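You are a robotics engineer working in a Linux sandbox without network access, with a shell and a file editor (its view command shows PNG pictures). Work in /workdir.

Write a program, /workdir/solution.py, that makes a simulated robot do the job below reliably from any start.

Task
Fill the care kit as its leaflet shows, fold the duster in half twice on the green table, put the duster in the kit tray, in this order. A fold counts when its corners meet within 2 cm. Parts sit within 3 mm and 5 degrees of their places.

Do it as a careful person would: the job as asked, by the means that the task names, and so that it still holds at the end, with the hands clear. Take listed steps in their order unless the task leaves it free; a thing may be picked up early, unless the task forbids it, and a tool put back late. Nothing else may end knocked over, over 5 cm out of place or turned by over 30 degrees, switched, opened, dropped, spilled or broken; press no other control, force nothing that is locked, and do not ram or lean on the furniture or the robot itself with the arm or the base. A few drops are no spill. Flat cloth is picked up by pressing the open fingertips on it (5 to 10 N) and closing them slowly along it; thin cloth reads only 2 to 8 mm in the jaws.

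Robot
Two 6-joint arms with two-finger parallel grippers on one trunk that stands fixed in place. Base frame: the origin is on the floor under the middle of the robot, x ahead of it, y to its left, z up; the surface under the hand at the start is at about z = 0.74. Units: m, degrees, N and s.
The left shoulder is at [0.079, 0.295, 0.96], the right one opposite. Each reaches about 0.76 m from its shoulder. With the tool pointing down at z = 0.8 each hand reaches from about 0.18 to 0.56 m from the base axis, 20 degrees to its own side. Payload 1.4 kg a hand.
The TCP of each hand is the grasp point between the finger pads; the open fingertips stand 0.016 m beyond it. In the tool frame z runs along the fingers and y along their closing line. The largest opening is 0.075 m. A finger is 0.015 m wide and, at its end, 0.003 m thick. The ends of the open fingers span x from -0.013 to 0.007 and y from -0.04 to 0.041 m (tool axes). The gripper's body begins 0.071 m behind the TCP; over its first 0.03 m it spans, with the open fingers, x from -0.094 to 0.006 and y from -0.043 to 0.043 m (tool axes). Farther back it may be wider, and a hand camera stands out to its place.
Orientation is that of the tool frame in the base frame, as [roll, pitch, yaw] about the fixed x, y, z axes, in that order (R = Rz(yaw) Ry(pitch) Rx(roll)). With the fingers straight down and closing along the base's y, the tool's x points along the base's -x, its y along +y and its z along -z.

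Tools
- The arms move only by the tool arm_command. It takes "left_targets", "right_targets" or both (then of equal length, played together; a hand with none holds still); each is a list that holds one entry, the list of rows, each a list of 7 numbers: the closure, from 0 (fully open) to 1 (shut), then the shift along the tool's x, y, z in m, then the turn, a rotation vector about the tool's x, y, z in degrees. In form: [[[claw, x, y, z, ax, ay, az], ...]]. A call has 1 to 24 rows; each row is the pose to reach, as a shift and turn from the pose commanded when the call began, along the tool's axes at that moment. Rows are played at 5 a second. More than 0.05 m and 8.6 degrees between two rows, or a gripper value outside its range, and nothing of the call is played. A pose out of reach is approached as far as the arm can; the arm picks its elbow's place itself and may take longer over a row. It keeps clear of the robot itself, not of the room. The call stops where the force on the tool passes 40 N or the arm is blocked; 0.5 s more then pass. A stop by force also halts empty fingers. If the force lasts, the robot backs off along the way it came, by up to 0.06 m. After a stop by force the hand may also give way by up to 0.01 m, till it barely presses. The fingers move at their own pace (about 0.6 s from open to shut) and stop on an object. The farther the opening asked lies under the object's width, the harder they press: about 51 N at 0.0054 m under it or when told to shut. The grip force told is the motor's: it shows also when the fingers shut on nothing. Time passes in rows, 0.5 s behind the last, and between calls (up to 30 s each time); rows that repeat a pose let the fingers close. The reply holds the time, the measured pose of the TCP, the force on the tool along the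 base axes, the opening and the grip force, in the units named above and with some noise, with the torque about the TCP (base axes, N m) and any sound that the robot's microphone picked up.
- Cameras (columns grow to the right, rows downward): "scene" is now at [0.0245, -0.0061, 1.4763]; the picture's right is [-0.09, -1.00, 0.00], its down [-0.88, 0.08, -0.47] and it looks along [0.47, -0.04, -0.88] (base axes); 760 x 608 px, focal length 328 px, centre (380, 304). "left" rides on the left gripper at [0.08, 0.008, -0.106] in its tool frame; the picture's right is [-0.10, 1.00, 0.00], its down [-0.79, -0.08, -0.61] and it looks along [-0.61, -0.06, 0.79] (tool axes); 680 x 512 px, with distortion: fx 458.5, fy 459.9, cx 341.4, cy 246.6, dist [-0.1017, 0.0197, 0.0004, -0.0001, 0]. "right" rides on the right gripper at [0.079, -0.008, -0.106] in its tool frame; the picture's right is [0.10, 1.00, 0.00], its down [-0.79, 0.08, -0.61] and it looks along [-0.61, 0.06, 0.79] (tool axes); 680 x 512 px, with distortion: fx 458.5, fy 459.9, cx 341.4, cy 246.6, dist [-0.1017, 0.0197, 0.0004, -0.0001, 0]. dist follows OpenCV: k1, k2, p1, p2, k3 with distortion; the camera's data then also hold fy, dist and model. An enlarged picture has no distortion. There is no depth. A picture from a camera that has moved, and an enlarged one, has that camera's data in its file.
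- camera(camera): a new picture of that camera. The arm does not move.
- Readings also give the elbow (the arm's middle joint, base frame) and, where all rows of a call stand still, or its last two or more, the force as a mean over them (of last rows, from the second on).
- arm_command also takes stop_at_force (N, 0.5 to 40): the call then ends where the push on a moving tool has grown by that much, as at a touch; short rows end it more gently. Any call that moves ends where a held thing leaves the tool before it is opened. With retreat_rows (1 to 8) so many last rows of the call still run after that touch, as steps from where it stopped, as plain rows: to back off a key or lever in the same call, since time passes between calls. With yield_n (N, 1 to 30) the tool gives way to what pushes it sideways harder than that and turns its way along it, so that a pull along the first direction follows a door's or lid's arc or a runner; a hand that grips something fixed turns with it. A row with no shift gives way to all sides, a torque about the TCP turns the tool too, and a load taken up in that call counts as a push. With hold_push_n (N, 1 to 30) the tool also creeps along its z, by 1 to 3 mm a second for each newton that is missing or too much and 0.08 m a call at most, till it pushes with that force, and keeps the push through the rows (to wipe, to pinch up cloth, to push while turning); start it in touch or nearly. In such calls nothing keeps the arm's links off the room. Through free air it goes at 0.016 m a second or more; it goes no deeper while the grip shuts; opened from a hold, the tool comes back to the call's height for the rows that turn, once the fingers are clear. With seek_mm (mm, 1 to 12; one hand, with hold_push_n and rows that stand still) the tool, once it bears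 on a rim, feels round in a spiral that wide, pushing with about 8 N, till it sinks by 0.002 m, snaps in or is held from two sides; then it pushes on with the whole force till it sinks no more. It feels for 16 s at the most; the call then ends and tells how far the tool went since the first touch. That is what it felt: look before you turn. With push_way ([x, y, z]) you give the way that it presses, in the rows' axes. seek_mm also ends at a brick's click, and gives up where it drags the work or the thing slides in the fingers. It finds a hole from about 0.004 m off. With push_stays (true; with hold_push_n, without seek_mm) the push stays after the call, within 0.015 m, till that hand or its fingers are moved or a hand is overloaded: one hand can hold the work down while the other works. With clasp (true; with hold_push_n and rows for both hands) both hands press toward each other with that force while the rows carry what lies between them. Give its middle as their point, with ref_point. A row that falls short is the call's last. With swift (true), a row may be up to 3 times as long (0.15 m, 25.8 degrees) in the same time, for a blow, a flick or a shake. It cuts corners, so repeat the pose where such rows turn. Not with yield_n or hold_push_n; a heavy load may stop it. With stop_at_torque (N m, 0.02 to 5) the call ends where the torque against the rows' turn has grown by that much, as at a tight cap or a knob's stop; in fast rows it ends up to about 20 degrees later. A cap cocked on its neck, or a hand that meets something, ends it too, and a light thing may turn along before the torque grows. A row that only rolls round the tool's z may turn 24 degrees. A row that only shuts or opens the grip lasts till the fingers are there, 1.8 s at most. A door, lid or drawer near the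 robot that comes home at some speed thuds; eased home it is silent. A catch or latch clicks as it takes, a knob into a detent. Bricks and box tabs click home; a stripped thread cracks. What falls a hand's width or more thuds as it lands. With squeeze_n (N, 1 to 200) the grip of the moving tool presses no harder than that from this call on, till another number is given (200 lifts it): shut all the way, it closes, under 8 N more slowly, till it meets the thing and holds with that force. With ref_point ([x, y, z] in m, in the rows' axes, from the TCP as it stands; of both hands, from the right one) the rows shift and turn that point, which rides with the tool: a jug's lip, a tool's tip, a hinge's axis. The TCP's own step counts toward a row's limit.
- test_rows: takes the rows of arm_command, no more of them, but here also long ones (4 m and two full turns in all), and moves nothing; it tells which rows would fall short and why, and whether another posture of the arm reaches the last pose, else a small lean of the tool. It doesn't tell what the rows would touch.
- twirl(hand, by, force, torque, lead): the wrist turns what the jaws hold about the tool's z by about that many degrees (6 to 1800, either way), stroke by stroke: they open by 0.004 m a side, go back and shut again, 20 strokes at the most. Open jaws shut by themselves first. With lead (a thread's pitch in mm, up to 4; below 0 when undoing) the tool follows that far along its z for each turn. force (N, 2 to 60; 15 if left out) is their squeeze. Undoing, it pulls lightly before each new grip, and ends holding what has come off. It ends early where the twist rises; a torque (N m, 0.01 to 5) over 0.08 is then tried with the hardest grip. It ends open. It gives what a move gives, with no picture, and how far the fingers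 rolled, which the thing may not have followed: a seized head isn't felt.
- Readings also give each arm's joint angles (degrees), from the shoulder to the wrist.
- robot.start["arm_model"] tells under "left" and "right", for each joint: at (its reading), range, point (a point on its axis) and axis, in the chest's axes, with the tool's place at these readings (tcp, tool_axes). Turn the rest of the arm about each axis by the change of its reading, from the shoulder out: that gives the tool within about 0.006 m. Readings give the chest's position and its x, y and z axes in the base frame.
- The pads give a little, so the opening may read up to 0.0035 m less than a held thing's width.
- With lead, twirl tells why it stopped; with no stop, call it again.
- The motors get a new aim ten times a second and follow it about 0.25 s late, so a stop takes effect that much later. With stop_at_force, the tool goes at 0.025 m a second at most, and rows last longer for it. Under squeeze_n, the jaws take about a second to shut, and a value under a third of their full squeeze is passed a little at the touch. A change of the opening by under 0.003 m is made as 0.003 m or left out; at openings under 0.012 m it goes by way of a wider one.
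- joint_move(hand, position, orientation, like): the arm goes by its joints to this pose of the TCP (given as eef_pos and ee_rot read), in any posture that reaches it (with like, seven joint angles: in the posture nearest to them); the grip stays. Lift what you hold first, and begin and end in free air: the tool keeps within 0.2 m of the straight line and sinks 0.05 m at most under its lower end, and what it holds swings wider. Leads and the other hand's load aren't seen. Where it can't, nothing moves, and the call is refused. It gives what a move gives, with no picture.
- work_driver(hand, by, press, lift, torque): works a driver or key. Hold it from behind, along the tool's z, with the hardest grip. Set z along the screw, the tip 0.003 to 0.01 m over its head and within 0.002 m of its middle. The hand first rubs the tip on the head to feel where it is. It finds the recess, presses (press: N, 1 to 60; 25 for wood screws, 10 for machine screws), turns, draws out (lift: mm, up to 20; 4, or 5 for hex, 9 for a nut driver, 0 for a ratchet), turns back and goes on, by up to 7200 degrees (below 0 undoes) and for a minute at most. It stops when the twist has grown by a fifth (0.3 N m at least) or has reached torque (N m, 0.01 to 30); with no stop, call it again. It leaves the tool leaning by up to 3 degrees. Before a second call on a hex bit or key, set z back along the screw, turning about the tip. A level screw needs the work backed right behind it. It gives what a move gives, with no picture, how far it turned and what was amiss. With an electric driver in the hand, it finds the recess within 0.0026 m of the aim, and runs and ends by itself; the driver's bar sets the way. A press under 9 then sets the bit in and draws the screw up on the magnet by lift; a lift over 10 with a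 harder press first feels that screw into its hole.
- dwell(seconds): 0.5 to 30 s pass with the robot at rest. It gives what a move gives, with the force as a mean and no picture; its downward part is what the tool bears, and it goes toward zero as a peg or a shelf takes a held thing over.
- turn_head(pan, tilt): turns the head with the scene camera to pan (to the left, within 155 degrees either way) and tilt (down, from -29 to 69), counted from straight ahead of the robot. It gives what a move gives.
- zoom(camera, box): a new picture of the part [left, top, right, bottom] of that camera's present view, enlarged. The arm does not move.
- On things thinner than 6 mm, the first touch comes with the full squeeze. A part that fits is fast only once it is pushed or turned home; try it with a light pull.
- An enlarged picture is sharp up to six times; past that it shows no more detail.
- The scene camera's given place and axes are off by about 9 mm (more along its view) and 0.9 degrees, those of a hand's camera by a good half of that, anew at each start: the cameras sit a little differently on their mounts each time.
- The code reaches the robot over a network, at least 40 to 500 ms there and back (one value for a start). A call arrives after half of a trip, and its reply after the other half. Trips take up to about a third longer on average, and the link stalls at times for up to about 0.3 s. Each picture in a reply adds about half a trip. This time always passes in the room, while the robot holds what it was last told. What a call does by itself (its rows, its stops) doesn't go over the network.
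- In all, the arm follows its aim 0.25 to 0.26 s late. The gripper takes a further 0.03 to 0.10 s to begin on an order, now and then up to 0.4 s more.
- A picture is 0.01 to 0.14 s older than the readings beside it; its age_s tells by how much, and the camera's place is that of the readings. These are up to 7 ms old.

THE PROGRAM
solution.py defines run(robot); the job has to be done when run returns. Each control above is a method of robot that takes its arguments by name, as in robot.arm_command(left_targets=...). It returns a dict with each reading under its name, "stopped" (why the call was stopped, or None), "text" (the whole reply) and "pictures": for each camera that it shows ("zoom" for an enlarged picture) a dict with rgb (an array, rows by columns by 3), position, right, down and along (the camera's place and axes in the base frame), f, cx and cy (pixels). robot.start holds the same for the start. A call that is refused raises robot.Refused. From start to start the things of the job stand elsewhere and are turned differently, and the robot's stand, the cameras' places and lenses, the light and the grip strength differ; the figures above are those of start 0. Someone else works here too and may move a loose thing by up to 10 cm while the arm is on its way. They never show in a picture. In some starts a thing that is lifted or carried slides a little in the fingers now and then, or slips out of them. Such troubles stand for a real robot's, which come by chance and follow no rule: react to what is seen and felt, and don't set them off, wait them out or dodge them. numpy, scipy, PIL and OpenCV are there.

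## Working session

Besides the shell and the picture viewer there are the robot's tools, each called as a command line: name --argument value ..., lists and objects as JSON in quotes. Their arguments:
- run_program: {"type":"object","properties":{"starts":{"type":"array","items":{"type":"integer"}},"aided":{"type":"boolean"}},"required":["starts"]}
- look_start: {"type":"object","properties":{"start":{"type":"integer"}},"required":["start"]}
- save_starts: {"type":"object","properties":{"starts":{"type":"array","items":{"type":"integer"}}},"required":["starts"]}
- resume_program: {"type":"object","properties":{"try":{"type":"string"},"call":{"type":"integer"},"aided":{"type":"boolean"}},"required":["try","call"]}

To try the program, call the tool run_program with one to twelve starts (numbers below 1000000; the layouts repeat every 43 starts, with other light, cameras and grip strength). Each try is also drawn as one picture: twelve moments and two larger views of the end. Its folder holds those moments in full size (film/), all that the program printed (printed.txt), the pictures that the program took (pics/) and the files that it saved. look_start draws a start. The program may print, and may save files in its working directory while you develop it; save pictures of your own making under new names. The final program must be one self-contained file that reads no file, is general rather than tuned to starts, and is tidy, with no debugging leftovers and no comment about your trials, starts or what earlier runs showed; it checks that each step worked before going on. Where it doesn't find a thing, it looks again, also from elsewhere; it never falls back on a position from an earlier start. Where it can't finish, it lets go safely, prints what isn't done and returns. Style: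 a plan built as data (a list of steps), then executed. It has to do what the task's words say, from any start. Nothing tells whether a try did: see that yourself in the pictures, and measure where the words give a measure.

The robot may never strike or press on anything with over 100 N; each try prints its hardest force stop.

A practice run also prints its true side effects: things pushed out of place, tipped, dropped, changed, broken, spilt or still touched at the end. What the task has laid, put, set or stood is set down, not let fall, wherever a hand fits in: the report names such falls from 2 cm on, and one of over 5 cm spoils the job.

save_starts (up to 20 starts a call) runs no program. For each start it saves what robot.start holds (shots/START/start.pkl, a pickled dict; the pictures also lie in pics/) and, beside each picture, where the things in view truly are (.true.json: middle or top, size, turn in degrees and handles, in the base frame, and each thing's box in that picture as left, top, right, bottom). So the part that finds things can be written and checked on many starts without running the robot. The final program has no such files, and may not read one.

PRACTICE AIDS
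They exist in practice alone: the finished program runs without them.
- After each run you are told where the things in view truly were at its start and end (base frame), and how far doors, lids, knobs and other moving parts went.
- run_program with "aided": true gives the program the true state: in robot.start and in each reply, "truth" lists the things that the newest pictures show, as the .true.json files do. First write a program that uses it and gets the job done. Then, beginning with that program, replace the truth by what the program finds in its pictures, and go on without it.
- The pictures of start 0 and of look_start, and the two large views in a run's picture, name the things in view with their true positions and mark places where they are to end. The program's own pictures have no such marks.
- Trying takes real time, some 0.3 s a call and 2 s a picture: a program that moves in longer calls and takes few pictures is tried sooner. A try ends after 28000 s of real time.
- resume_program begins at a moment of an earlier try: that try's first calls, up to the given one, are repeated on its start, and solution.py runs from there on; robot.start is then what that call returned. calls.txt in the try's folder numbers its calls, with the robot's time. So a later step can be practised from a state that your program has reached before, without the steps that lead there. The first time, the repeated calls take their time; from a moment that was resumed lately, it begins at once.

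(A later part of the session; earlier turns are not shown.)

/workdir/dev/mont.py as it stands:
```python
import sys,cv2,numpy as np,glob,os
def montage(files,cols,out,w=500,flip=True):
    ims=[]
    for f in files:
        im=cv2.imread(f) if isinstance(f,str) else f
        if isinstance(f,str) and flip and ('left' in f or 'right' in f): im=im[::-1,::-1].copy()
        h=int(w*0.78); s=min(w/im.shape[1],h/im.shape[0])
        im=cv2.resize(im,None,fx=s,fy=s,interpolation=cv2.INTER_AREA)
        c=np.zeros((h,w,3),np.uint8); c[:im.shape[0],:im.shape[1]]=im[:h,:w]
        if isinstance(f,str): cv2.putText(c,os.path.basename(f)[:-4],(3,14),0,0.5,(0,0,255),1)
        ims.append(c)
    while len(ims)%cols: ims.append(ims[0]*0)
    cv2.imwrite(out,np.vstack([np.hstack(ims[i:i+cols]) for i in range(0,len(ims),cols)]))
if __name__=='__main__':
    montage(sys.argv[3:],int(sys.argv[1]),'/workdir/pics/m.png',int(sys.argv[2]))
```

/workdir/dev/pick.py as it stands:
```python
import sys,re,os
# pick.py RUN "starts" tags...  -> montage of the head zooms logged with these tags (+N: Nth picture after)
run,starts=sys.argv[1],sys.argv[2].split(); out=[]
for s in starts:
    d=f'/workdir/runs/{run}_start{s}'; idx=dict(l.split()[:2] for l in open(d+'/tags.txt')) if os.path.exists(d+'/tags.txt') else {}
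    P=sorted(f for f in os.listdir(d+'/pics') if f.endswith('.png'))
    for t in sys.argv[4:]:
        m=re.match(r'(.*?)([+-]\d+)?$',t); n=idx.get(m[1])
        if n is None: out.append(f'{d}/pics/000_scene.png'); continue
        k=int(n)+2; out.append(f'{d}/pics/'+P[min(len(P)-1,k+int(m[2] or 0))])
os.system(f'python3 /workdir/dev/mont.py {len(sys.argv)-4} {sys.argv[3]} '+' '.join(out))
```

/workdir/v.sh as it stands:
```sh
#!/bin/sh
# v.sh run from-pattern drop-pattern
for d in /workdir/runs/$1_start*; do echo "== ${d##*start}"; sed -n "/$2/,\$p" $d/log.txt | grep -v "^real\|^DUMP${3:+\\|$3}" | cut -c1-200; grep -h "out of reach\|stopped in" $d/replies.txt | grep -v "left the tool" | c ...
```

```bash
cd /workdir && ./v.sh 072 '^V' 'bare\|edge \|left behind\|far edge\|^sides\|^turned' | cut -c1-150 | sed 's/ sides.*//' ; python3 dev/pick.py 072 "14 28 10 22 0 9" 230 pinched FOLD2 nip across TRAY
```

```text
== 0
V {'adv': 0.3, 'out': 0.004, 'H': 0.07, 'adv2': 0.3, 'off': 0.07}
   pinch [('[1,-1,-1]', 1.8, 41), ('[1,1,-2]', 1.8, 47)]
fold1 GAPS [-3,-7] [-1,-6] angle -90
   pinch [('[15,-4,-1]', 5.3, 12), ('[16,4,-2]', 3.5, 34)]
  pinched far [5,0] moved [-13,-1]
  held [[-1,9,-1],[-2,7,3]] far [5,0]
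  regrip [2.0, 2.0] held [[1,7,12],[2,3,12]] beside 12.0 far [[52,7,1],[57,7,2]]
  look [[58,9,1],[62,8,1]] seen [[60,8,1]] skew 2.3
  relaid [[8,6,37],[28,8,1],[32,7,1],[7,2,36]] tip [-1,0,27] tilt -24
  FOLD2 top 22 S 9.1 [[3,-2,-5],[7,-3,-5],[7,-5,-3]]
   pinch [('[-1,12,-3]', 2.2, 41)]
  nipped top 35 S 7.7 [[3,3,-3],[7,1,-3],[6,-2,-1]]
  up top 103 S 7.5 [[2,3,-2],[6,1,-2],[6,-3,0]]
  across top 105 S 26.4 [[-18,18,7],[-13,18,8],[-7,7,-3]]
  TRAY top 37 S 20.0 [[-13,14,-6],[-9,13,-6],[-3,0,-4]]
  in tray [-84,-104] [97,96]
== 10
V {'adv': 0.3, 'out': 0.007, 'H': 0.055, 'off': 0.07, 'adv2': 0.3}
   pinch [('[3,-1,1]', 1.9, 41), ('[0,-1,-2]', 1.9, 51)]
fold1 GAPS [-4,-6] [1,-4] angle -90
   pinch [('[15,0,0]', 3.3, 37), ('[17,3,-2]', 3.0, 58)]
  pinched far [5,1] moved [-10,-6]
  held [[0,13,-1],[-1,9,2]] far [5,1]
  regrip [1.9, 1.9] held [[2,14,12],[3,10,10]] beside 11.1 far [[52,3,1],[56,6,2]]
  look [[60,-1,1],[64,-1,2]] seen [[62,-2,1]] skew -4.3
  relaid [[5,14,36],[27,7,1],[31,8,2],[6,9,34]] tip [0,0,26] tilt -18
  FOLD2 top 27 S 10.8 [[4,-8,-3],[8,-7,-2],[3,-7,-1]]
   pinch [('[0,11,-3]', 3.3, 15)]
  nipped top 30 S 9.2 [[5,0,-3],[9,0,-2],[4,0,-1]]
  up top 81 S 7.3 [[3,1,-3],[7,1,-2],[2,-1,-1]]
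  across top 83 S 8.7 [[-1,7,-5],[2,6,-5],[-3,2,-3]]
  TRAY top 30 S 11.2 [[-1,10,-5],[2,9,-5],[-4,4,-3]]
  in tray [-79,-90] [89,87]
== 14
V {'adv': 0.3, 'out': 0.007, 'H': 0.055, 'adv2': 0.3, 'off': 0.045}
   pinch [('[2,0,-1]', 1.9, 56), ('[3,4,-2]', 1.6, 50)]
fold1 GAPS [-4,-6] [-1,-5] angle -90
   pinch [('[15,-2,-2]', 4.5, 34), ('[19,4,-3]', 3.2, 26)]
  pinched far [4,-2] moved [-22,-23]
  held [[1,12,1],[0,6,3]] far [4,-2]
  regrip [1.6, 1.9] held [[2,11,13],[3,3,13]] beside 13.7 far [[51,-6,1],[53,-7,1]]
  look [[61,12,1],[62,11,1]] seen [[59,10,1]] skew 2.9
  relaid [[3,9,40],[31,12,1],[32,11,1],[3,1,39]] tip [1,-1,28] tilt -9
  FOLD2 top 19 S 15.2 [[4,4,-5],[5,3,-5],[10,-9,0]]
   pinch [('[-1,10,-4]', 1.9, 33)]
  nipped top 19 S 15.8 [[1,6,-4],[2,4,-4],[9,-7,0]]
  up top 71 S 34.4 [[-2,26,-4],[-1,25,-4],[9,-6,2]]
  across top 73 S 112.0 [[-80,72,-31],[-74,67,-30],[-12,11,2]]
  TRAY top 38 S 105.0 [[-86,60,-5],[-79,59,15],[-12,10,2]]
  in tray [-97,-72] [93,151]
== 22
V {'adv': 0.3, 'out': 0.004, 'H': 0.055, 'off': 0.045}
   pinch [('[3,-1,2]', 2.0, 56), ('[0,1,-1]', 1.7, 47)]
fold1 GAPS [-2,-6] [1,-6] angle -90
   pinch [('[17,-4,2]', 3.0, 34), ('[17,4,-1]', 3.6, 40)]
  pinched far [-5,12] moved [-10,-2]
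  held [[1,1,8],[1,0,15]] far [-7,16]
  regrip [1.7, 3.0] held [[2,5,14],[2,5,6]] beside 16.2 far [[50,24,1],[38,35,1]]
  look [[58,18,1],[46,29,1]] seen [[57,14,1]] skew 5.7
  relaid [[9,4,41],[24,19,1],[11,29,1],[6,4,33]] tip [1,1,28] tilt -24
  FOLD2 top 40 S 29.2 [[6,16,-10],[-8,25,-10],[9,3,-1]]
   pinch [('[-1,0,-2]', 6.6, 34)]
  nipped top 31 S 25.6 [[11,13,-9],[-3,21,-9],[11,2,1]]
  up top 74 S 21.3 [[20,-6,-4],[9,6,-4],[12,-12,7]]
  across top 73 S 26.1 [[24,-10,-2],[18,-3,-1],[15,-16,8]]
  TRAY top 40 S 27.3 [[26,-8,-2],[19,-2,-1],[17,-15,8]]
  in tray [-93,-96] [93,86]
== 28
V {'adv': 0.3, 'out': 0.007, 'H': 0.07, 'off': 0.045, 'adv2': 0.5}
   pinch [('[3,0,1]', 1.8, 60), ('[1,-1,-1]', 1.7, 60)]
fold1 GAPS [-3,-6] [1,-5] angle -89
   pinch [('[16,-3,0]', 3.0, 40), ('[16,1,-2]', 3.1, 18)]
  pinched far [0,10] moved [-13,-2]
  held [[-1,11,0],[-1,3,6]] far [-1,11]
  regrip [1.8, 2.0] held [[1,9,14],[2,4,11]] beside 14.6 far [[58,14,1],[57,23,1]]
  look [[63,7,1],[62,15,1]] seen [[61,13,1]] skew 5.7
  relaid [[7,8,40],[29,3,1],[28,12,1],[5,3,37]] tip [1,1,28] tilt -24
  FOLD2 top 36 S 16.6 [[5,-3,-13],[4,6,-13],[-1,-7,-4]]
   pinch [('[-4,21,-2]', 8.5, 36)]
  nipped top 35 S 17.7 [[6,-4,-10],[4,5,-10],[1,-10,-1]]
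  up top 101 S 19.6 [[4,1,-12],[4,7,-12],[0,-10,-3]]
  across top 101 S 19.5 [[-1,6,-10],[1,7,-9],[-2,-11,-2]]
  TRAY top 39 S 19.9 [[0,6,-10],[2,7,-9],[-1,-11,-1]]
  in tray [-82,-82] [84,91]
== 9
V {'adv': 0.3, 'out': 0.01, 'H': 0.055, 'off': 0.03, 'turn': -10, 'adv2': 0.3}
   pinch [('[3,1,0]', 1.8, 58), ('[3,4,-2]', 1.6, 58)]
fold1 GAPS [-4,-6] [0,-5] angle -89
   pinch [('[15,3,0]', 3.2, 39), ('[16,0,-2]', 3.3, 42)]
  pinched far [4,2] moved [-11,-1]
  held [[-3,13,-1],[-2,7,2]] far [4,2]
  regrip [1.9, 1.9] held [[0,14,14],[0,6,12]] beside 9.6 far [[52,2,1],[56,4,2]]
  look [[57,5,1],[61,6,2]] seen [[62,4,1]] skew 1.2
  relaid [[5,13,39],[24,6,1],[28,7,2],[4,5,37]] tip [0,0,27] tilt -17
  FOLD2 top 27 S 9.4 [[2,-8,-3],[6,-7,-2],[4,-8,0]]
   pinch [('[-2,12,-3]', 2.2, 58)]
  nipped top 40 S 18.1 [[15,0,-3],[18,1,-2],[12,-2,0]]
  up top 92 S 18.1 [[14,0,-3],[18,1,-2],[12,-3,0]]
  across top 92 S 12.4 [[-3,11,5],[1,10,5],[-3,5,2]]
  TRAY top 35 S 16.8 [[-4,16,-3],[0,15,-3],[-3,6,-1]]
  in tray [-81,-85] [88,102]
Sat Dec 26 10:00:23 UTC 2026
```

View /workdir/pics/m.png

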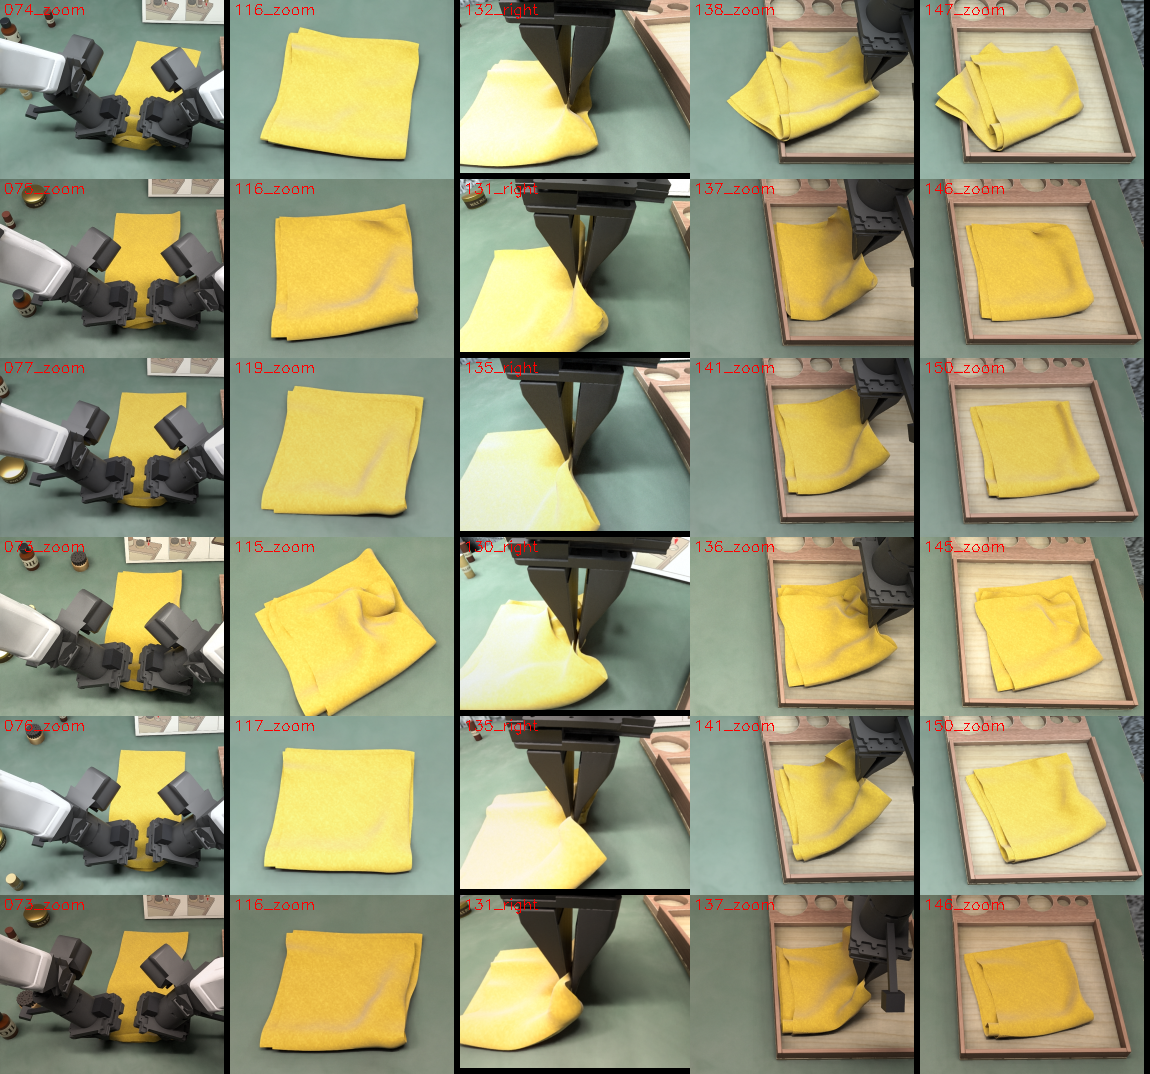

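```bash
cd /workdir && cat src/e_arm.py src/g_cell.py
```

```text
# ---------------------------------------------------------------- the arms

WIDEST = 0.075
WRIST = np.array([-0.044, 0.0, -0.1663])
UPPER_ARM, FOREARM, WRIST_LINK, SHOULDER_OUT = 0.264, 0.2522, 0.074, 0.02
FINGERTIP = np.array([0.003, 0.0, 0.016])
TIP_CORNERS = np.array([[0.005, -0.0392, 0.016], [0.005, 0.0392, 0.016]])
# A finger's sections from its tip back: z, thickness, and x of its two edges.
FINGER = np.array([[0.016, 0.0035, -0.004, 0.006], [0.011, 0.0045, -0.011, 0.006],
                   [-0.010, 0.0085, -0.030, 0.006], [-0.054, 0.025, -0.074, 0.006], [-0.071, 0.027, -0.094, 0.006]])

# What the readings leave out, and how large each part of it may be.
JOINTS, SAG, BASE_SHIFT, BASE_TURN, LINKS, MOUNT = (slice(a, b) for a, b in
                                                    ((0, 6), (6, 9), (9, 12), (12, 15), (15, 18), (18, 24)))
BIAS_SPREAD = np.r_[0.012, 0.025, 0.025, 0.045, 0.035, 0.035, 0.035, 0.06, 0.1,
                    0.014, 0.01, 0.005, 0.007, 0.014, 0.007, [0.002] * 3, [0.004] * 3, [0.007] * 3]
DRIFT = np.diag(np.r_[BIAS_SPREAD[:MOUNT.start] * 0.025, np.zeros(6)] ** 2)
PLAY = np.diag(np.r_[[0.0006] * 3, [0.002] * 3] ** 2)


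def finger_points(opening, side):
    """Points all over one finger, in the tool frame."""
    z = np.r_[np.arange(0.016, -0.02, -0.004), np.arange(-0.02, -0.072, -0.0085)]
    thick, back, front = (np.interp(-z, -FINGER[:, 0], column) for column in FINGER.T[1:])
    return np.vstack([np.c_[back + (front - back) * a, side * (opening / 2 + thick * b), z]
                      for a in np.linspace(0, 1, 6) for b in (0, 1)])


def box_points(low, high, pitch=0.012):
    return np.stack(np.meshgrid(*(np.linspace(a, b, 2 + int((b - a) / pitch)) for a, b in zip(low, high))), -1).reshape(-1, 3)


HAND = np.vstack([box_points((-0.094, -0.05, -0.101), (0.006, 0.05, -0.071), 0.015),
                  box_points((0.068, -0.028, -0.137), (0.108, 0.028, -0.097), 0.01),
                  box_points((0.0, -0.02, -0.16), (0.07, 0.02, -0.11), 0.02),
                  box_points((-0.075, -0.035, -0.2), (-0.01, 0.035, -0.1), 0.02)])


class Arm:
    """One arm. Its readings are some degrees off, so it learns their bias from what its camera sees."""

    def __init__(self, name, start):
        self.name, self.side = name, 1 if name == "left" else -1
        self.base = np.array([0.06, 0.3 * self.side, 0.96])
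        self.bias, self.doubt = np.zeros(len(BIAS_SPREAD)), np.diag(BIAS_SPREAD ** 2)
        self.opening = WIDEST
        self.update(start)

    def update(self, reply):
        angles = reply[self.name + "_ee_rot"]
        self.reading = Pose(np.array(reply[self.name + "_eef_pos"], float),
                            Rotation.from_euler("xyz", angles, degrees=True).as_matrix())
        self.width, self.squeeze = reply[self.name + "_gripper_width"], reply[self.name + "_grasp_force"]
        self.force = np.array(reply[self.name + "_ft_force"], float)

    def skeleton(self, reading):
        """Shoulder, elbow, the two wrist joints, and the axis that the arm bends about."""
        wrist = reading.outward(WRIST)
        ahead = unit(flat(wrist - self.base))
        across = np.cross(UP, ahead)
        pitch = wrist - WRIST_LINK * unit(reading.axes[:, 2] - across * (reading.axes[:, 2] @ across))
        shoulder = self.base + SHOULDER_OUT * ahead
        span, line = norm(pitch - shoulder), unit(pitch - shoulder)
        along = (span ** 2 + UPPER_ARM ** 2 - FOREARM ** 2) / (2 * span)
        elbow = shoulder + line * along + np.cross(line, across) * np.sqrt(max(UPPER_ARM ** 2 - along ** 2, 0.0))
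        return shoulder, elbow, pitch, wrist, across

    def true(self, reading, bias=None):
        """Where the tool is when it reads so."""
        bias = self.bias if bias is None else bias
        *chain, across = self.skeleton(reading)
        links = unit(np.diff(chain, axis=0))
        axes = UP, across, across, across, np.cross(across, links[2]), reading.axes[:, 2]
        weight = reading.outward([-0.03, 0.0, -0.11])
        turns = bias[JOINTS].copy()
        turns[1:4] += bias[SAG] * ((weight - chain[:3]) @ np.cross(across, UP))
        pose = reading.shifted(bias[LINKS] @ links)
        for point, axis, turn in reversed(list(zip([self.base, *chain, chain[3]], axes, turns))):
            pose = pose.turned_about(point, turned(axis * turn))
        return pose.turned_about(self.base, turned(bias[BASE_TURN])).shifted(bias[BASE_SHIFT])

    def aim(self, pose):
        """What the tool has to read to be at a pose."""
        reading = pose
        for _ in range(3):
            got = self.true(reading)
            reading = Pose(reading.at + pose.at - got.at, pose.axes @ got.axes.T @ reading.axes)
        return reading

    @property
    def pose(self):
        return self.true(self.reading)

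    def leeway(self, pose):
        """How far a pose is inside the arm's limits, a degree of a joint counting as 2 mm. Below 0 it is outside."""
        reading = self.aim(pose)
        shoulder, elbow, pitch, wrist, across = self.skeleton(reading)
        link, forearm, span = unit(wrist - pitch), unit(pitch - elbow), norm(pitch - shoulder)
        bend = np.degrees(np.arctan2(np.cross(forearm, link) @ across, forearm @ link))
        roll = np.degrees(np.arccos(np.clip(reading.axes[:, 0] @ np.cross(across, link), -1, 1)))
        return min(UPPER_ARM + FOREARM - span, span - 0.13, norm(flat(wrist - self.base)) - 0.09,
                   0.002 * (88 - abs(bend - 13.8)), 0.002 * (118 - roll))

    def reaches(self, pose, spare=0.01):
        return self.leeway(pose) > spare

    def drawn_in(self, pose):
        """The pose, moved toward the arm's base as far as its reach requires."""
        inward = unit(flat(self.base - pose.at))
        nearer = (pose.shifted(inward * way) for way in np.arange(0, 0.2, 0.004))
        return next((p for p in nearer if self.reaches(p)), pose)

    def heading_to(self, point):
        return bearing(point - self.base)

    def camera(self, view, bias):
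        """Where the camera was that took a picture at the present reading."""
        tool = self.true(self.reading, bias)
        axes = tool.axes @ turned(bias[MOUNT][3:]) @ self.reading.axes.T @ view.axes
        return Pose(tool.outward(self.reading.inward(view.eye) + bias[MOUNT][:3]), axes)

    def free_of_hand(self, view):
        """1 where the picture shows the room, 0 where it may show the hand itself."""
        free, pose = np.ones(view.size[::-1], np.float32), self.pose
        shapes = [finger_points(self.width, side) for side in (-1, 1)]
        for shape in shapes + [box_points((-0.09, -0.068, -0.085), (0.008, 0.068, -0.062))]:
            free = masked(view, free, pose.outward(shape), 3 * view.pixels_per_mm(pose.at))
        return free

    def learn_tips(self, view, pixels):
        """Takes in where the corners of the open fingertips appear in a picture."""
        def residuals(bias):
            corners = self.true(self.reading, bias).outward(TIP_CORNERS)
            return (view.placed(*self.camera(view, bias)).project(corners) - pixels).ravel()

        for scale in (40.0, 8.0):
            bias = solve(residuals, self.bias, self.bias, self.doubt, scale, 8)[0]
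        self.bias, self.doubt = solve(residuals, bias, self.bias, self.doubt, 1.5)

    def learn(self, view, fit):
        """Takes in a picture of known things. Returns it in its true place, and the tool's pose by it, or None.

        `fit` gets the picture where it should be and the covariance of that; it returns a nudge and its covariance.
        """
        expected = self.camera(view, self.bias)
        self.doubt = self.doubt + DRIFT
        tool = self.pose #D
        slope = slopes(lambda bias: expected.gap(self.camera(view, bias)), self.bias, np.eye(len(self.bias)) * 0.01) / 0.01
        prior = slope @ self.doubt @ slope.T + PLAY
        found = fit(view.placed(*expected), prior)
        if found is None or found[0] @ np.linalg.solve(prior, found[0]) > 100:
            print('   learn', self.name, 'FAILED', found is not None and mm(found[0])) #D
            return view.placed(*expected), None
        gain = self.doubt @ slope.T @ np.linalg.inv(prior)
        self.bias = self.bias + gain @ found[0]
        self.doubt = self.doubt - gain @ (prior - found[1]) @ gain.T
        seen, expected = view.placed(*expected).nudged(found[0]), self.camera(view, self.bias)
        print('   learn', self.name, mm(self.pose.at - tool.at), mm(Pose(seen.eye, seen.axes).carrying(expected.own(self.pose)).at - self.pose.at)) #D
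        return seen, Pose(seen.eye, seen.axes).carrying(expected.own(self.pose))


# ---------------------------------------------------------------- moving and looking

ROWS_A_CALL = 24
TRAVEL_Z = 0.88


def row_count(start, end, step, degrees):
    gap = start.gap(end)
    return int(max(norm(gap[:3]) / step, np.degrees(norm(gap[3:])) / degrees)) + 1


class Trouble(Exception):
    """Something that the job needs has not worked."""


class Body:
    """The robot's controls, in true poses."""

    def __init__(self, robot):
        self.robot = robot
        self.left, self.right = self.arms = Arm("left", robot.start), Arm("right", robot.start)
        self.stopped = None

    def call(self, control, **arguments):
        reply = getattr(self.robot, control)(**arguments)
        for arm in self.arms:
            arm.update(reply)
        self.stopped = reply["stopped"]
        return reply["text"]

    def picture(self, camera, box=None):
        if box is None:
            return self.robot.camera(camera=camera)["pictures"][camera]
        return self.robot.zoom(camera=camera, box=[int(v) for v in box])["pictures"]["zoom"]

    def play(self, rows, limp=False, **options):
        """Plays, for each arm, rows of (reading, opening). Returns whether they ran to their end.

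        A limp load may seem to leave the jaws while it shifts in them; then the rows go on.
        """
        while any(rows.values()):
            limits = (0.1, 18) if options.get("swift") else (0.045, 8)
            lead_in = max(row_count(arm.reading, steps[0][0], *limits) for arm, steps in rows.items())
            targets = {}
            for arm, steps in rows.items():
                steps[:1] = [(arm.reading.toward(steps[0][0], (i + 1) / lead_in), steps[0][1]) for i in range(lead_in)]
                gaps = [(arm.reading.gap(reading), opening) for reading, opening in steps[:ROWS_A_CALL]]
                targets[arm.name + "_targets"] = [[[float(1 - opening / WIDEST), *gap[:3].tolist(), *np.degrees(gap[3:]).tolist()]
                                                   for gap, opening in gaps]]
            last = re.search(r"stopped in row (\d+)", self.call("arm_command", **targets, **options))
            played = max(int(last[1]), 1) if last else ROWS_A_CALL
            for arm, steps in rows.items():
                arm.opening = steps[:played][-1][1]
                del steps[:played]
            if self.stopped and not (limp and "left the tool" in self.stopped):
                return False
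        return True

    def rows_through(self, paths, step, degrees=6.5, before=None):
        """Rows that take each arm through its poses in straight lines, the arms in step with each other."""
        rows = before or {arm: [] for arm in paths}
        for poses in zip(*paths.values()):
            legs = {arm: (rows[arm][-1][0] if rows[arm] else arm.reading, arm.aim(pose)) for arm, pose in zip(paths, poses)}
            count = max(row_count(a, b, step, degrees) for a, b in legs.values())
            for arm, (a, b) in legs.items():
                rows[arm] += [(a.toward(b, (i + 1) / count), arm.opening) for i in range(count)]
        return rows

    def move(self, paths, step=0.03, **options):
        return self.play(self.rows_through(paths, step), **options)

    def settle(self, poses, within=0.001, tries=3):
        """Corrects what the soft joints have left of a move. Small turns are let be, as they would unsettle the place."""
        for _ in range(tries):
            off = {}
            for arm, pose in poses.items():
                gap = arm.pose.gap(pose)
                if norm(gap[3:]) > 0.02:
                    off[arm] = [pose]
                elif norm(gap[:3]) > within:
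                    off[arm] = [arm.pose._replace(at=pose.at)]
            if not off or not self.move(off, step=0.01):
                return

    def grip(self, arms, opening, rows=1, **options):
        steps = {arm: [(arm.reading, w) for w in np.linspace(arm.opening, opening, rows + 1)[1:]] for arm in arms}
        return self.play(steps, **options)

    def travel(self, arm, pose, height=TRAVEL_Z):
        """Goes up, over everything on the table, and down to a pose. The wrist never rolls round by its back."""
        start, end = arm.pose.raised_to(height), pose.raised_to(height)
        ring = min(0.25, *(norm(flat(p.at - arm.base)) for p in (start, end)))
        swings = [arm.heading_to(p.at) for p in (start, end)]
        rolls = [(bearing(np.cross(p.axes[:, 1], UP)) - swing + 180) % 360 - 180 for p, swing in zip((start, end), swings)]
        upright = [Pose(p.at, about_z(-swing - roll) @ p.axes) for p, swing, roll in zip((start, end), swings, rolls)]
        path = []
        for share in np.linspace(0, 1, 5):
            at, axes = upright[0].toward(upright[1], share)
            at = at + unit(flat(at - arm.base)) * max(0.0, ring - norm(flat(at - arm.base)))
            path.append(arm.drawn_in(Pose(at, about_z(arm.heading_to(at) + np.interp(share, (0, 1), rolls)) @ axes)))
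        rows = self.rows_through({arm: path[:1] * 2}, 0.04)
        rows = self.rows_through({arm: path[1:] + path[-1:]}, 0.08, 15, rows)
        if not self.play(self.rows_through({arm: [pose]}, 0.03, before=rows), swift=True):
            raise Trouble(f"the {arm.name} arm was stopped on its way: {self.stopped}")

    def park(self, arm):
        """Takes an arm aside, out of the head's view of the table."""
        pose = Pose(arm.base + (0.07, 0.26 * arm.side, 0.02), attitude(75 * arm.side, 0))
        if norm(arm.pose.at - pose.at) > 0.05:
            self.travel(arm, pose)


def leaning(arm, tool_point, at, turn=0.0, least=0, most=56):
    """The least leaning pose within reach that brings a point of the tool to a place, or None."""
    for lean in range(least, most + 1, 2):
        pose = placing(tool_point, at, attitude(arm.heading_to(at) + turn, lean))
        if arm.reaches(pose):
            return pose
    return None


# ---------------------------------------------------------------- the workplace

HEAD_TILT = 54
# Where each hand looks at the duster from: ahead and outward of its middle, height, turn and lean.
SIGHTS = ((-0.10, 0.04, 0.97, 0, 0), (-0.03, 0.0, 0.93, 35, 10), (-0.14, 0.10, 0.89, 0, 28), (0.03, 0.10, 0.90, -30, 20),
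          (0.08, 0.03, 0.88, 0, 30), (-0.06, -0.10, 0.88, 0, 14), (-0.10, 0.02, 0.88, -35, 4))


class Cell(Body):
    """The robot with what it knows of its table."""

    def __init__(self, robot):
        super().__init__(robot)
        self.head = self.table = self.rim = self.tray = self.leaflet = None
        self.parts, self.seated, self.loads = {}, set(), {}
        self.mount, self.casts = np.zeros(6), {}

    def from_head(self, at=None, half_width=0.28):
        """A picture from the head, whole or enlarged about a point."""
        box = None
        if at is not None:
            half = np.array([1.0, 0.8]) * half_width * 1000 * self.head.pixels_per_mm(at)
            middle = np.clip(self.head.project(at), half, self.head.size - half)
            box = np.r_[middle - half, middle + half]
        return View(self.picture("scene", box), self.casts["scene"]).nudged(self.mount)

    def from_hand(self, arm, box=None):
        """A picture from a hand at rest, in the place that its readings give."""
        self.call("dwell", seconds=0.5)
        picture = self.picture(arm.name, box)
        if self.casts.get(arm.name) is None and box is None:
            self.casts[arm.name] = colour_cast(View(picture))
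        return View(picture, self.casts.get(arm.name))

    def survey_table(self):
        for arm in self.arms:
            self.park(arm)
        for pan, tilt in ((0, HEAD_TILT), (0, HEAD_TILT + 8), (10, HEAD_TILT), (-10, HEAD_TILT)):
            self.call("turn_head", pan=pan, tilt=tilt)
            picture = self.picture("scene")
            self.casts["scene"] = colour_cast(View(picture))
            self.head, self.mount = View(picture, self.casts["scene"]), np.zeros(6)
            place = find_rectangle(self.head, greenness(self.head), TABLE_SIZE, TABLE_Z, 20)
            if place is None:
                continue
            close = [self.from_head(at_height(place, TABLE_Z) + (x, y, 0)) for x in (-0.16, 0.16) for y in (0.25, -0.25)]
            self.table, self.mount, matching = fit_table(self.head, close, place)
            if matching > 120:
                self.head = self.head.nudged(self.mount)
                return
        raise Trouble("the green table was not found")

    def survey_duster(self):
        rim = duster_rim(self.from_head())
        if rim is None:
            raise Trouble("the duster was not found")
        self.rim = duster_rim(self.from_head(rim[0].mean(0), 0.27))

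    def unhidden(self, view, free=None, but=None):
        """The mask without the pixels that known parts cover."""
        free = np.ones(view.size[::-1], np.float32) if free is None else free
        for part, pose in self.parts.items():
            if part is not but and (pose.at - view.eye) @ view.axes[:, 2] > 0.05:
                free = masked(view, free, part_points(part, pose), 2)
        return free

    def survey_tray(self):
        """Finds the tray, and with it the parts that sit in it. Returns a close picture of it."""
        for middle in (at_height(self.table, TABLE_Z), None):
            wide = self.from_head(middle, 0.55)
            rough = find_rectangle(wide, (1 - greenness(wide)) * (1 - yellowness(wide)), TRAY_SIZE, BLOCK_TOP, 44)
            if rough is None:
                continue
            view = self.from_head(at_height(rough, BLOCK_TOP) + (0.02, 0, 0), 0.2)
            self.parts = {part: standing(hole_floor(rough, part)) for part in self.seated}
            tray = fit_tray(view, rough, self.unhidden(view))
            if tray is not None:
                self.tray, self.leaflet = tray, leaflet_end(wide, self.table)
                self.parts = {part: standing(hole_floor(tray, part)) for part in self.seated}
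                return view
        raise Trouble("the kit tray was not found")

    def sits_in_hole(self, view, part):
        hole = hole_floor(self.tray, part)
        pose = find_part(view, sunk(part), spots_round(hole, 0.014, 0.014, 0.001), self.unhidden(view, but=part))
        print('   sits', part.name, pose is not None and mm(pose.at - hole)) #D
        return pose is not None and norm(pose.at - hole) < 0.0045

    def search(self, view, part, free=None, fallen=False):
        """Looks for a part in a picture, on the table and in the tray."""
        spots = spots_round(at_height(self.table, TABLE_Z), *TABLE_SIZE / 2, 0.003 if fallen else 0.002)
        in_tray = level_pose(self.tray).inward(spots)
        on_tray = (np.abs(in_tray[:, :2]) < TRAY_SIZE / 2).all(1)
        spots[on_tray, 2] = np.where(in_tray[on_tray, 0] > BLOCK_FRONT, BLOCK_TOP, TRAY_FLOOR)
        room = (spots[:, 1] > self.leaflet) | (spots[:, 0] < self.table[0] + 0.09)
        for other, pose in self.parts.items():
            room &= norm((spots - pose.at)[:, :2]) > other.drums[0][0] + part.drums[0][0] - 0.004
        attitudes = [about_z(turn) @ ON_ITS_SIDE for turn in range(0, 360, 12)] if fallen else [UPRIGHT]
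        pose = find_part(view, part, spots[room] + UP * part.drums[0][0] * fallen, self.unhidden(view, free), attitudes)
        if pose is not None:
            self.parts[part] = pose

    def views_of_table(self):
        """Ever closer pictures of the table, from the head and then from the hands, each with its mask."""
        middle = at_height(self.table, TABLE_Z)
        for x, y, half_width in ((-0.05, 0.22, 0.37), (-0.12, -0.2, 0.28), (-0.14, 0.2, 0.3), (0.1, 0.28, 0.26)):
            yield self.from_head(middle + (x, y, 0), half_width), None
        for arm, x, y in ((self.left, -0.2, 0.3), (self.left, 0.0, 0.3), (self.left, -0.2, 0.05), (self.right, -0.2, -0.2)):
            self.travel(arm, arm.drawn_in(Pose(middle + (x - 0.08, y, 0.23), attitude(0, 0))))
            view = self.sight(arm)[0]
            free = arm.free_of_hand(view)
            self.park(arm)
            yield view, free

    def survey_kit(self, wanted):
        """Finds tray, duster and parts anew; for a wanted part that doesn't show, looks again from elsewhere."""
        for arm in self.arms:
            self.park(arm)
        if self.sits_in_hole(self.survey_tray(), wanted):
            self.seated.add(wanted)
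            self.parts[wanted] = standing(hole_floor(self.tray, wanted))
            return
        self.survey_duster()
        for count, (view, free) in enumerate(self.views_of_table()):
            for part in PARTS:
                if part not in self.parts:
                    self.search(view, part, free)
            if wanted not in self.parts and count:
                self.search(view, wanted, free, fallen=True)
            if wanted in self.parts:
                return
        raise Trouble(f"the {wanted.name} was not found on the table")

    def landmarks(self, eye):
        points, tangents = table_edges(self.table)
        open_side = (points[:, 0] < self.table[0]) | (points[:, 1] > self.table[1] + 0.2)
        edges = [self.rim, (points[open_side], tangents[open_side])]
        return joined(edges if self.tray is None else edges + [tray_edges(self.tray)])

    def sight(self, arm, edges=None, carried=None):
        """A picture from a hand in its true place, and the tool's pose by the known edges in it, or None."""
        def fit(view, prior):
            free = self.unhidden(view, arm.free_of_hand(view))
            if carried is not None:
                free = masked(view, free, carried, 6)
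            return fit_edges(view, prior, edges or self.landmarks(view.eye), free)

        seen = arm.learn(self.from_hand(arm), fit)
        keep(self, arm, *seen) #D
        return seen

    def find_fingertips(self, arm):
        middle = self.rim[0].mean(0)
        for height, back in ((0.88, 0.08), (0.91, 0.1), (0.86, 0.04)):
            self.travel(arm, leaning(arm, np.zeros(3), at_height(middle - back * unit(flat(middle - arm.base)), height)))
            view = self.from_hand(arm, (150, 66, 530, 352))
            pixels = fingertip_pixels(view, view.project(arm.reading.outward(TIP_CORNERS)))
            if pixels is not None:
                return arm.learn_tips(view, pixels)
        raise Trouble(f"the {arm.name} fingertips could not be made out")

    def calibrate(self, arm):
        self.grip([arm], WIDEST)
        self.find_fingertips(arm)
        middle, seen = flat(self.rim[0].mean(0)), 0
        for ahead, outward, height, turn, lean in SIGHTS:
            pose = leaning(arm, np.zeros(3), middle + (ahead, outward * arm.side, height), turn * arm.side, lean)
            if pose is not None:
                self.travel(arm, pose)
                seen += self.sight(arm)[1] is not None
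        self.park(arm)
        if seen < 4:
            raise Trouble(f"the {arm.name} hand's camera did not recognise the table")
```

```bash
cd /workdir && python3 dev/pick.py 072 "14 0 9 10" 380 nipped nip up
```

```text
(no output)
```

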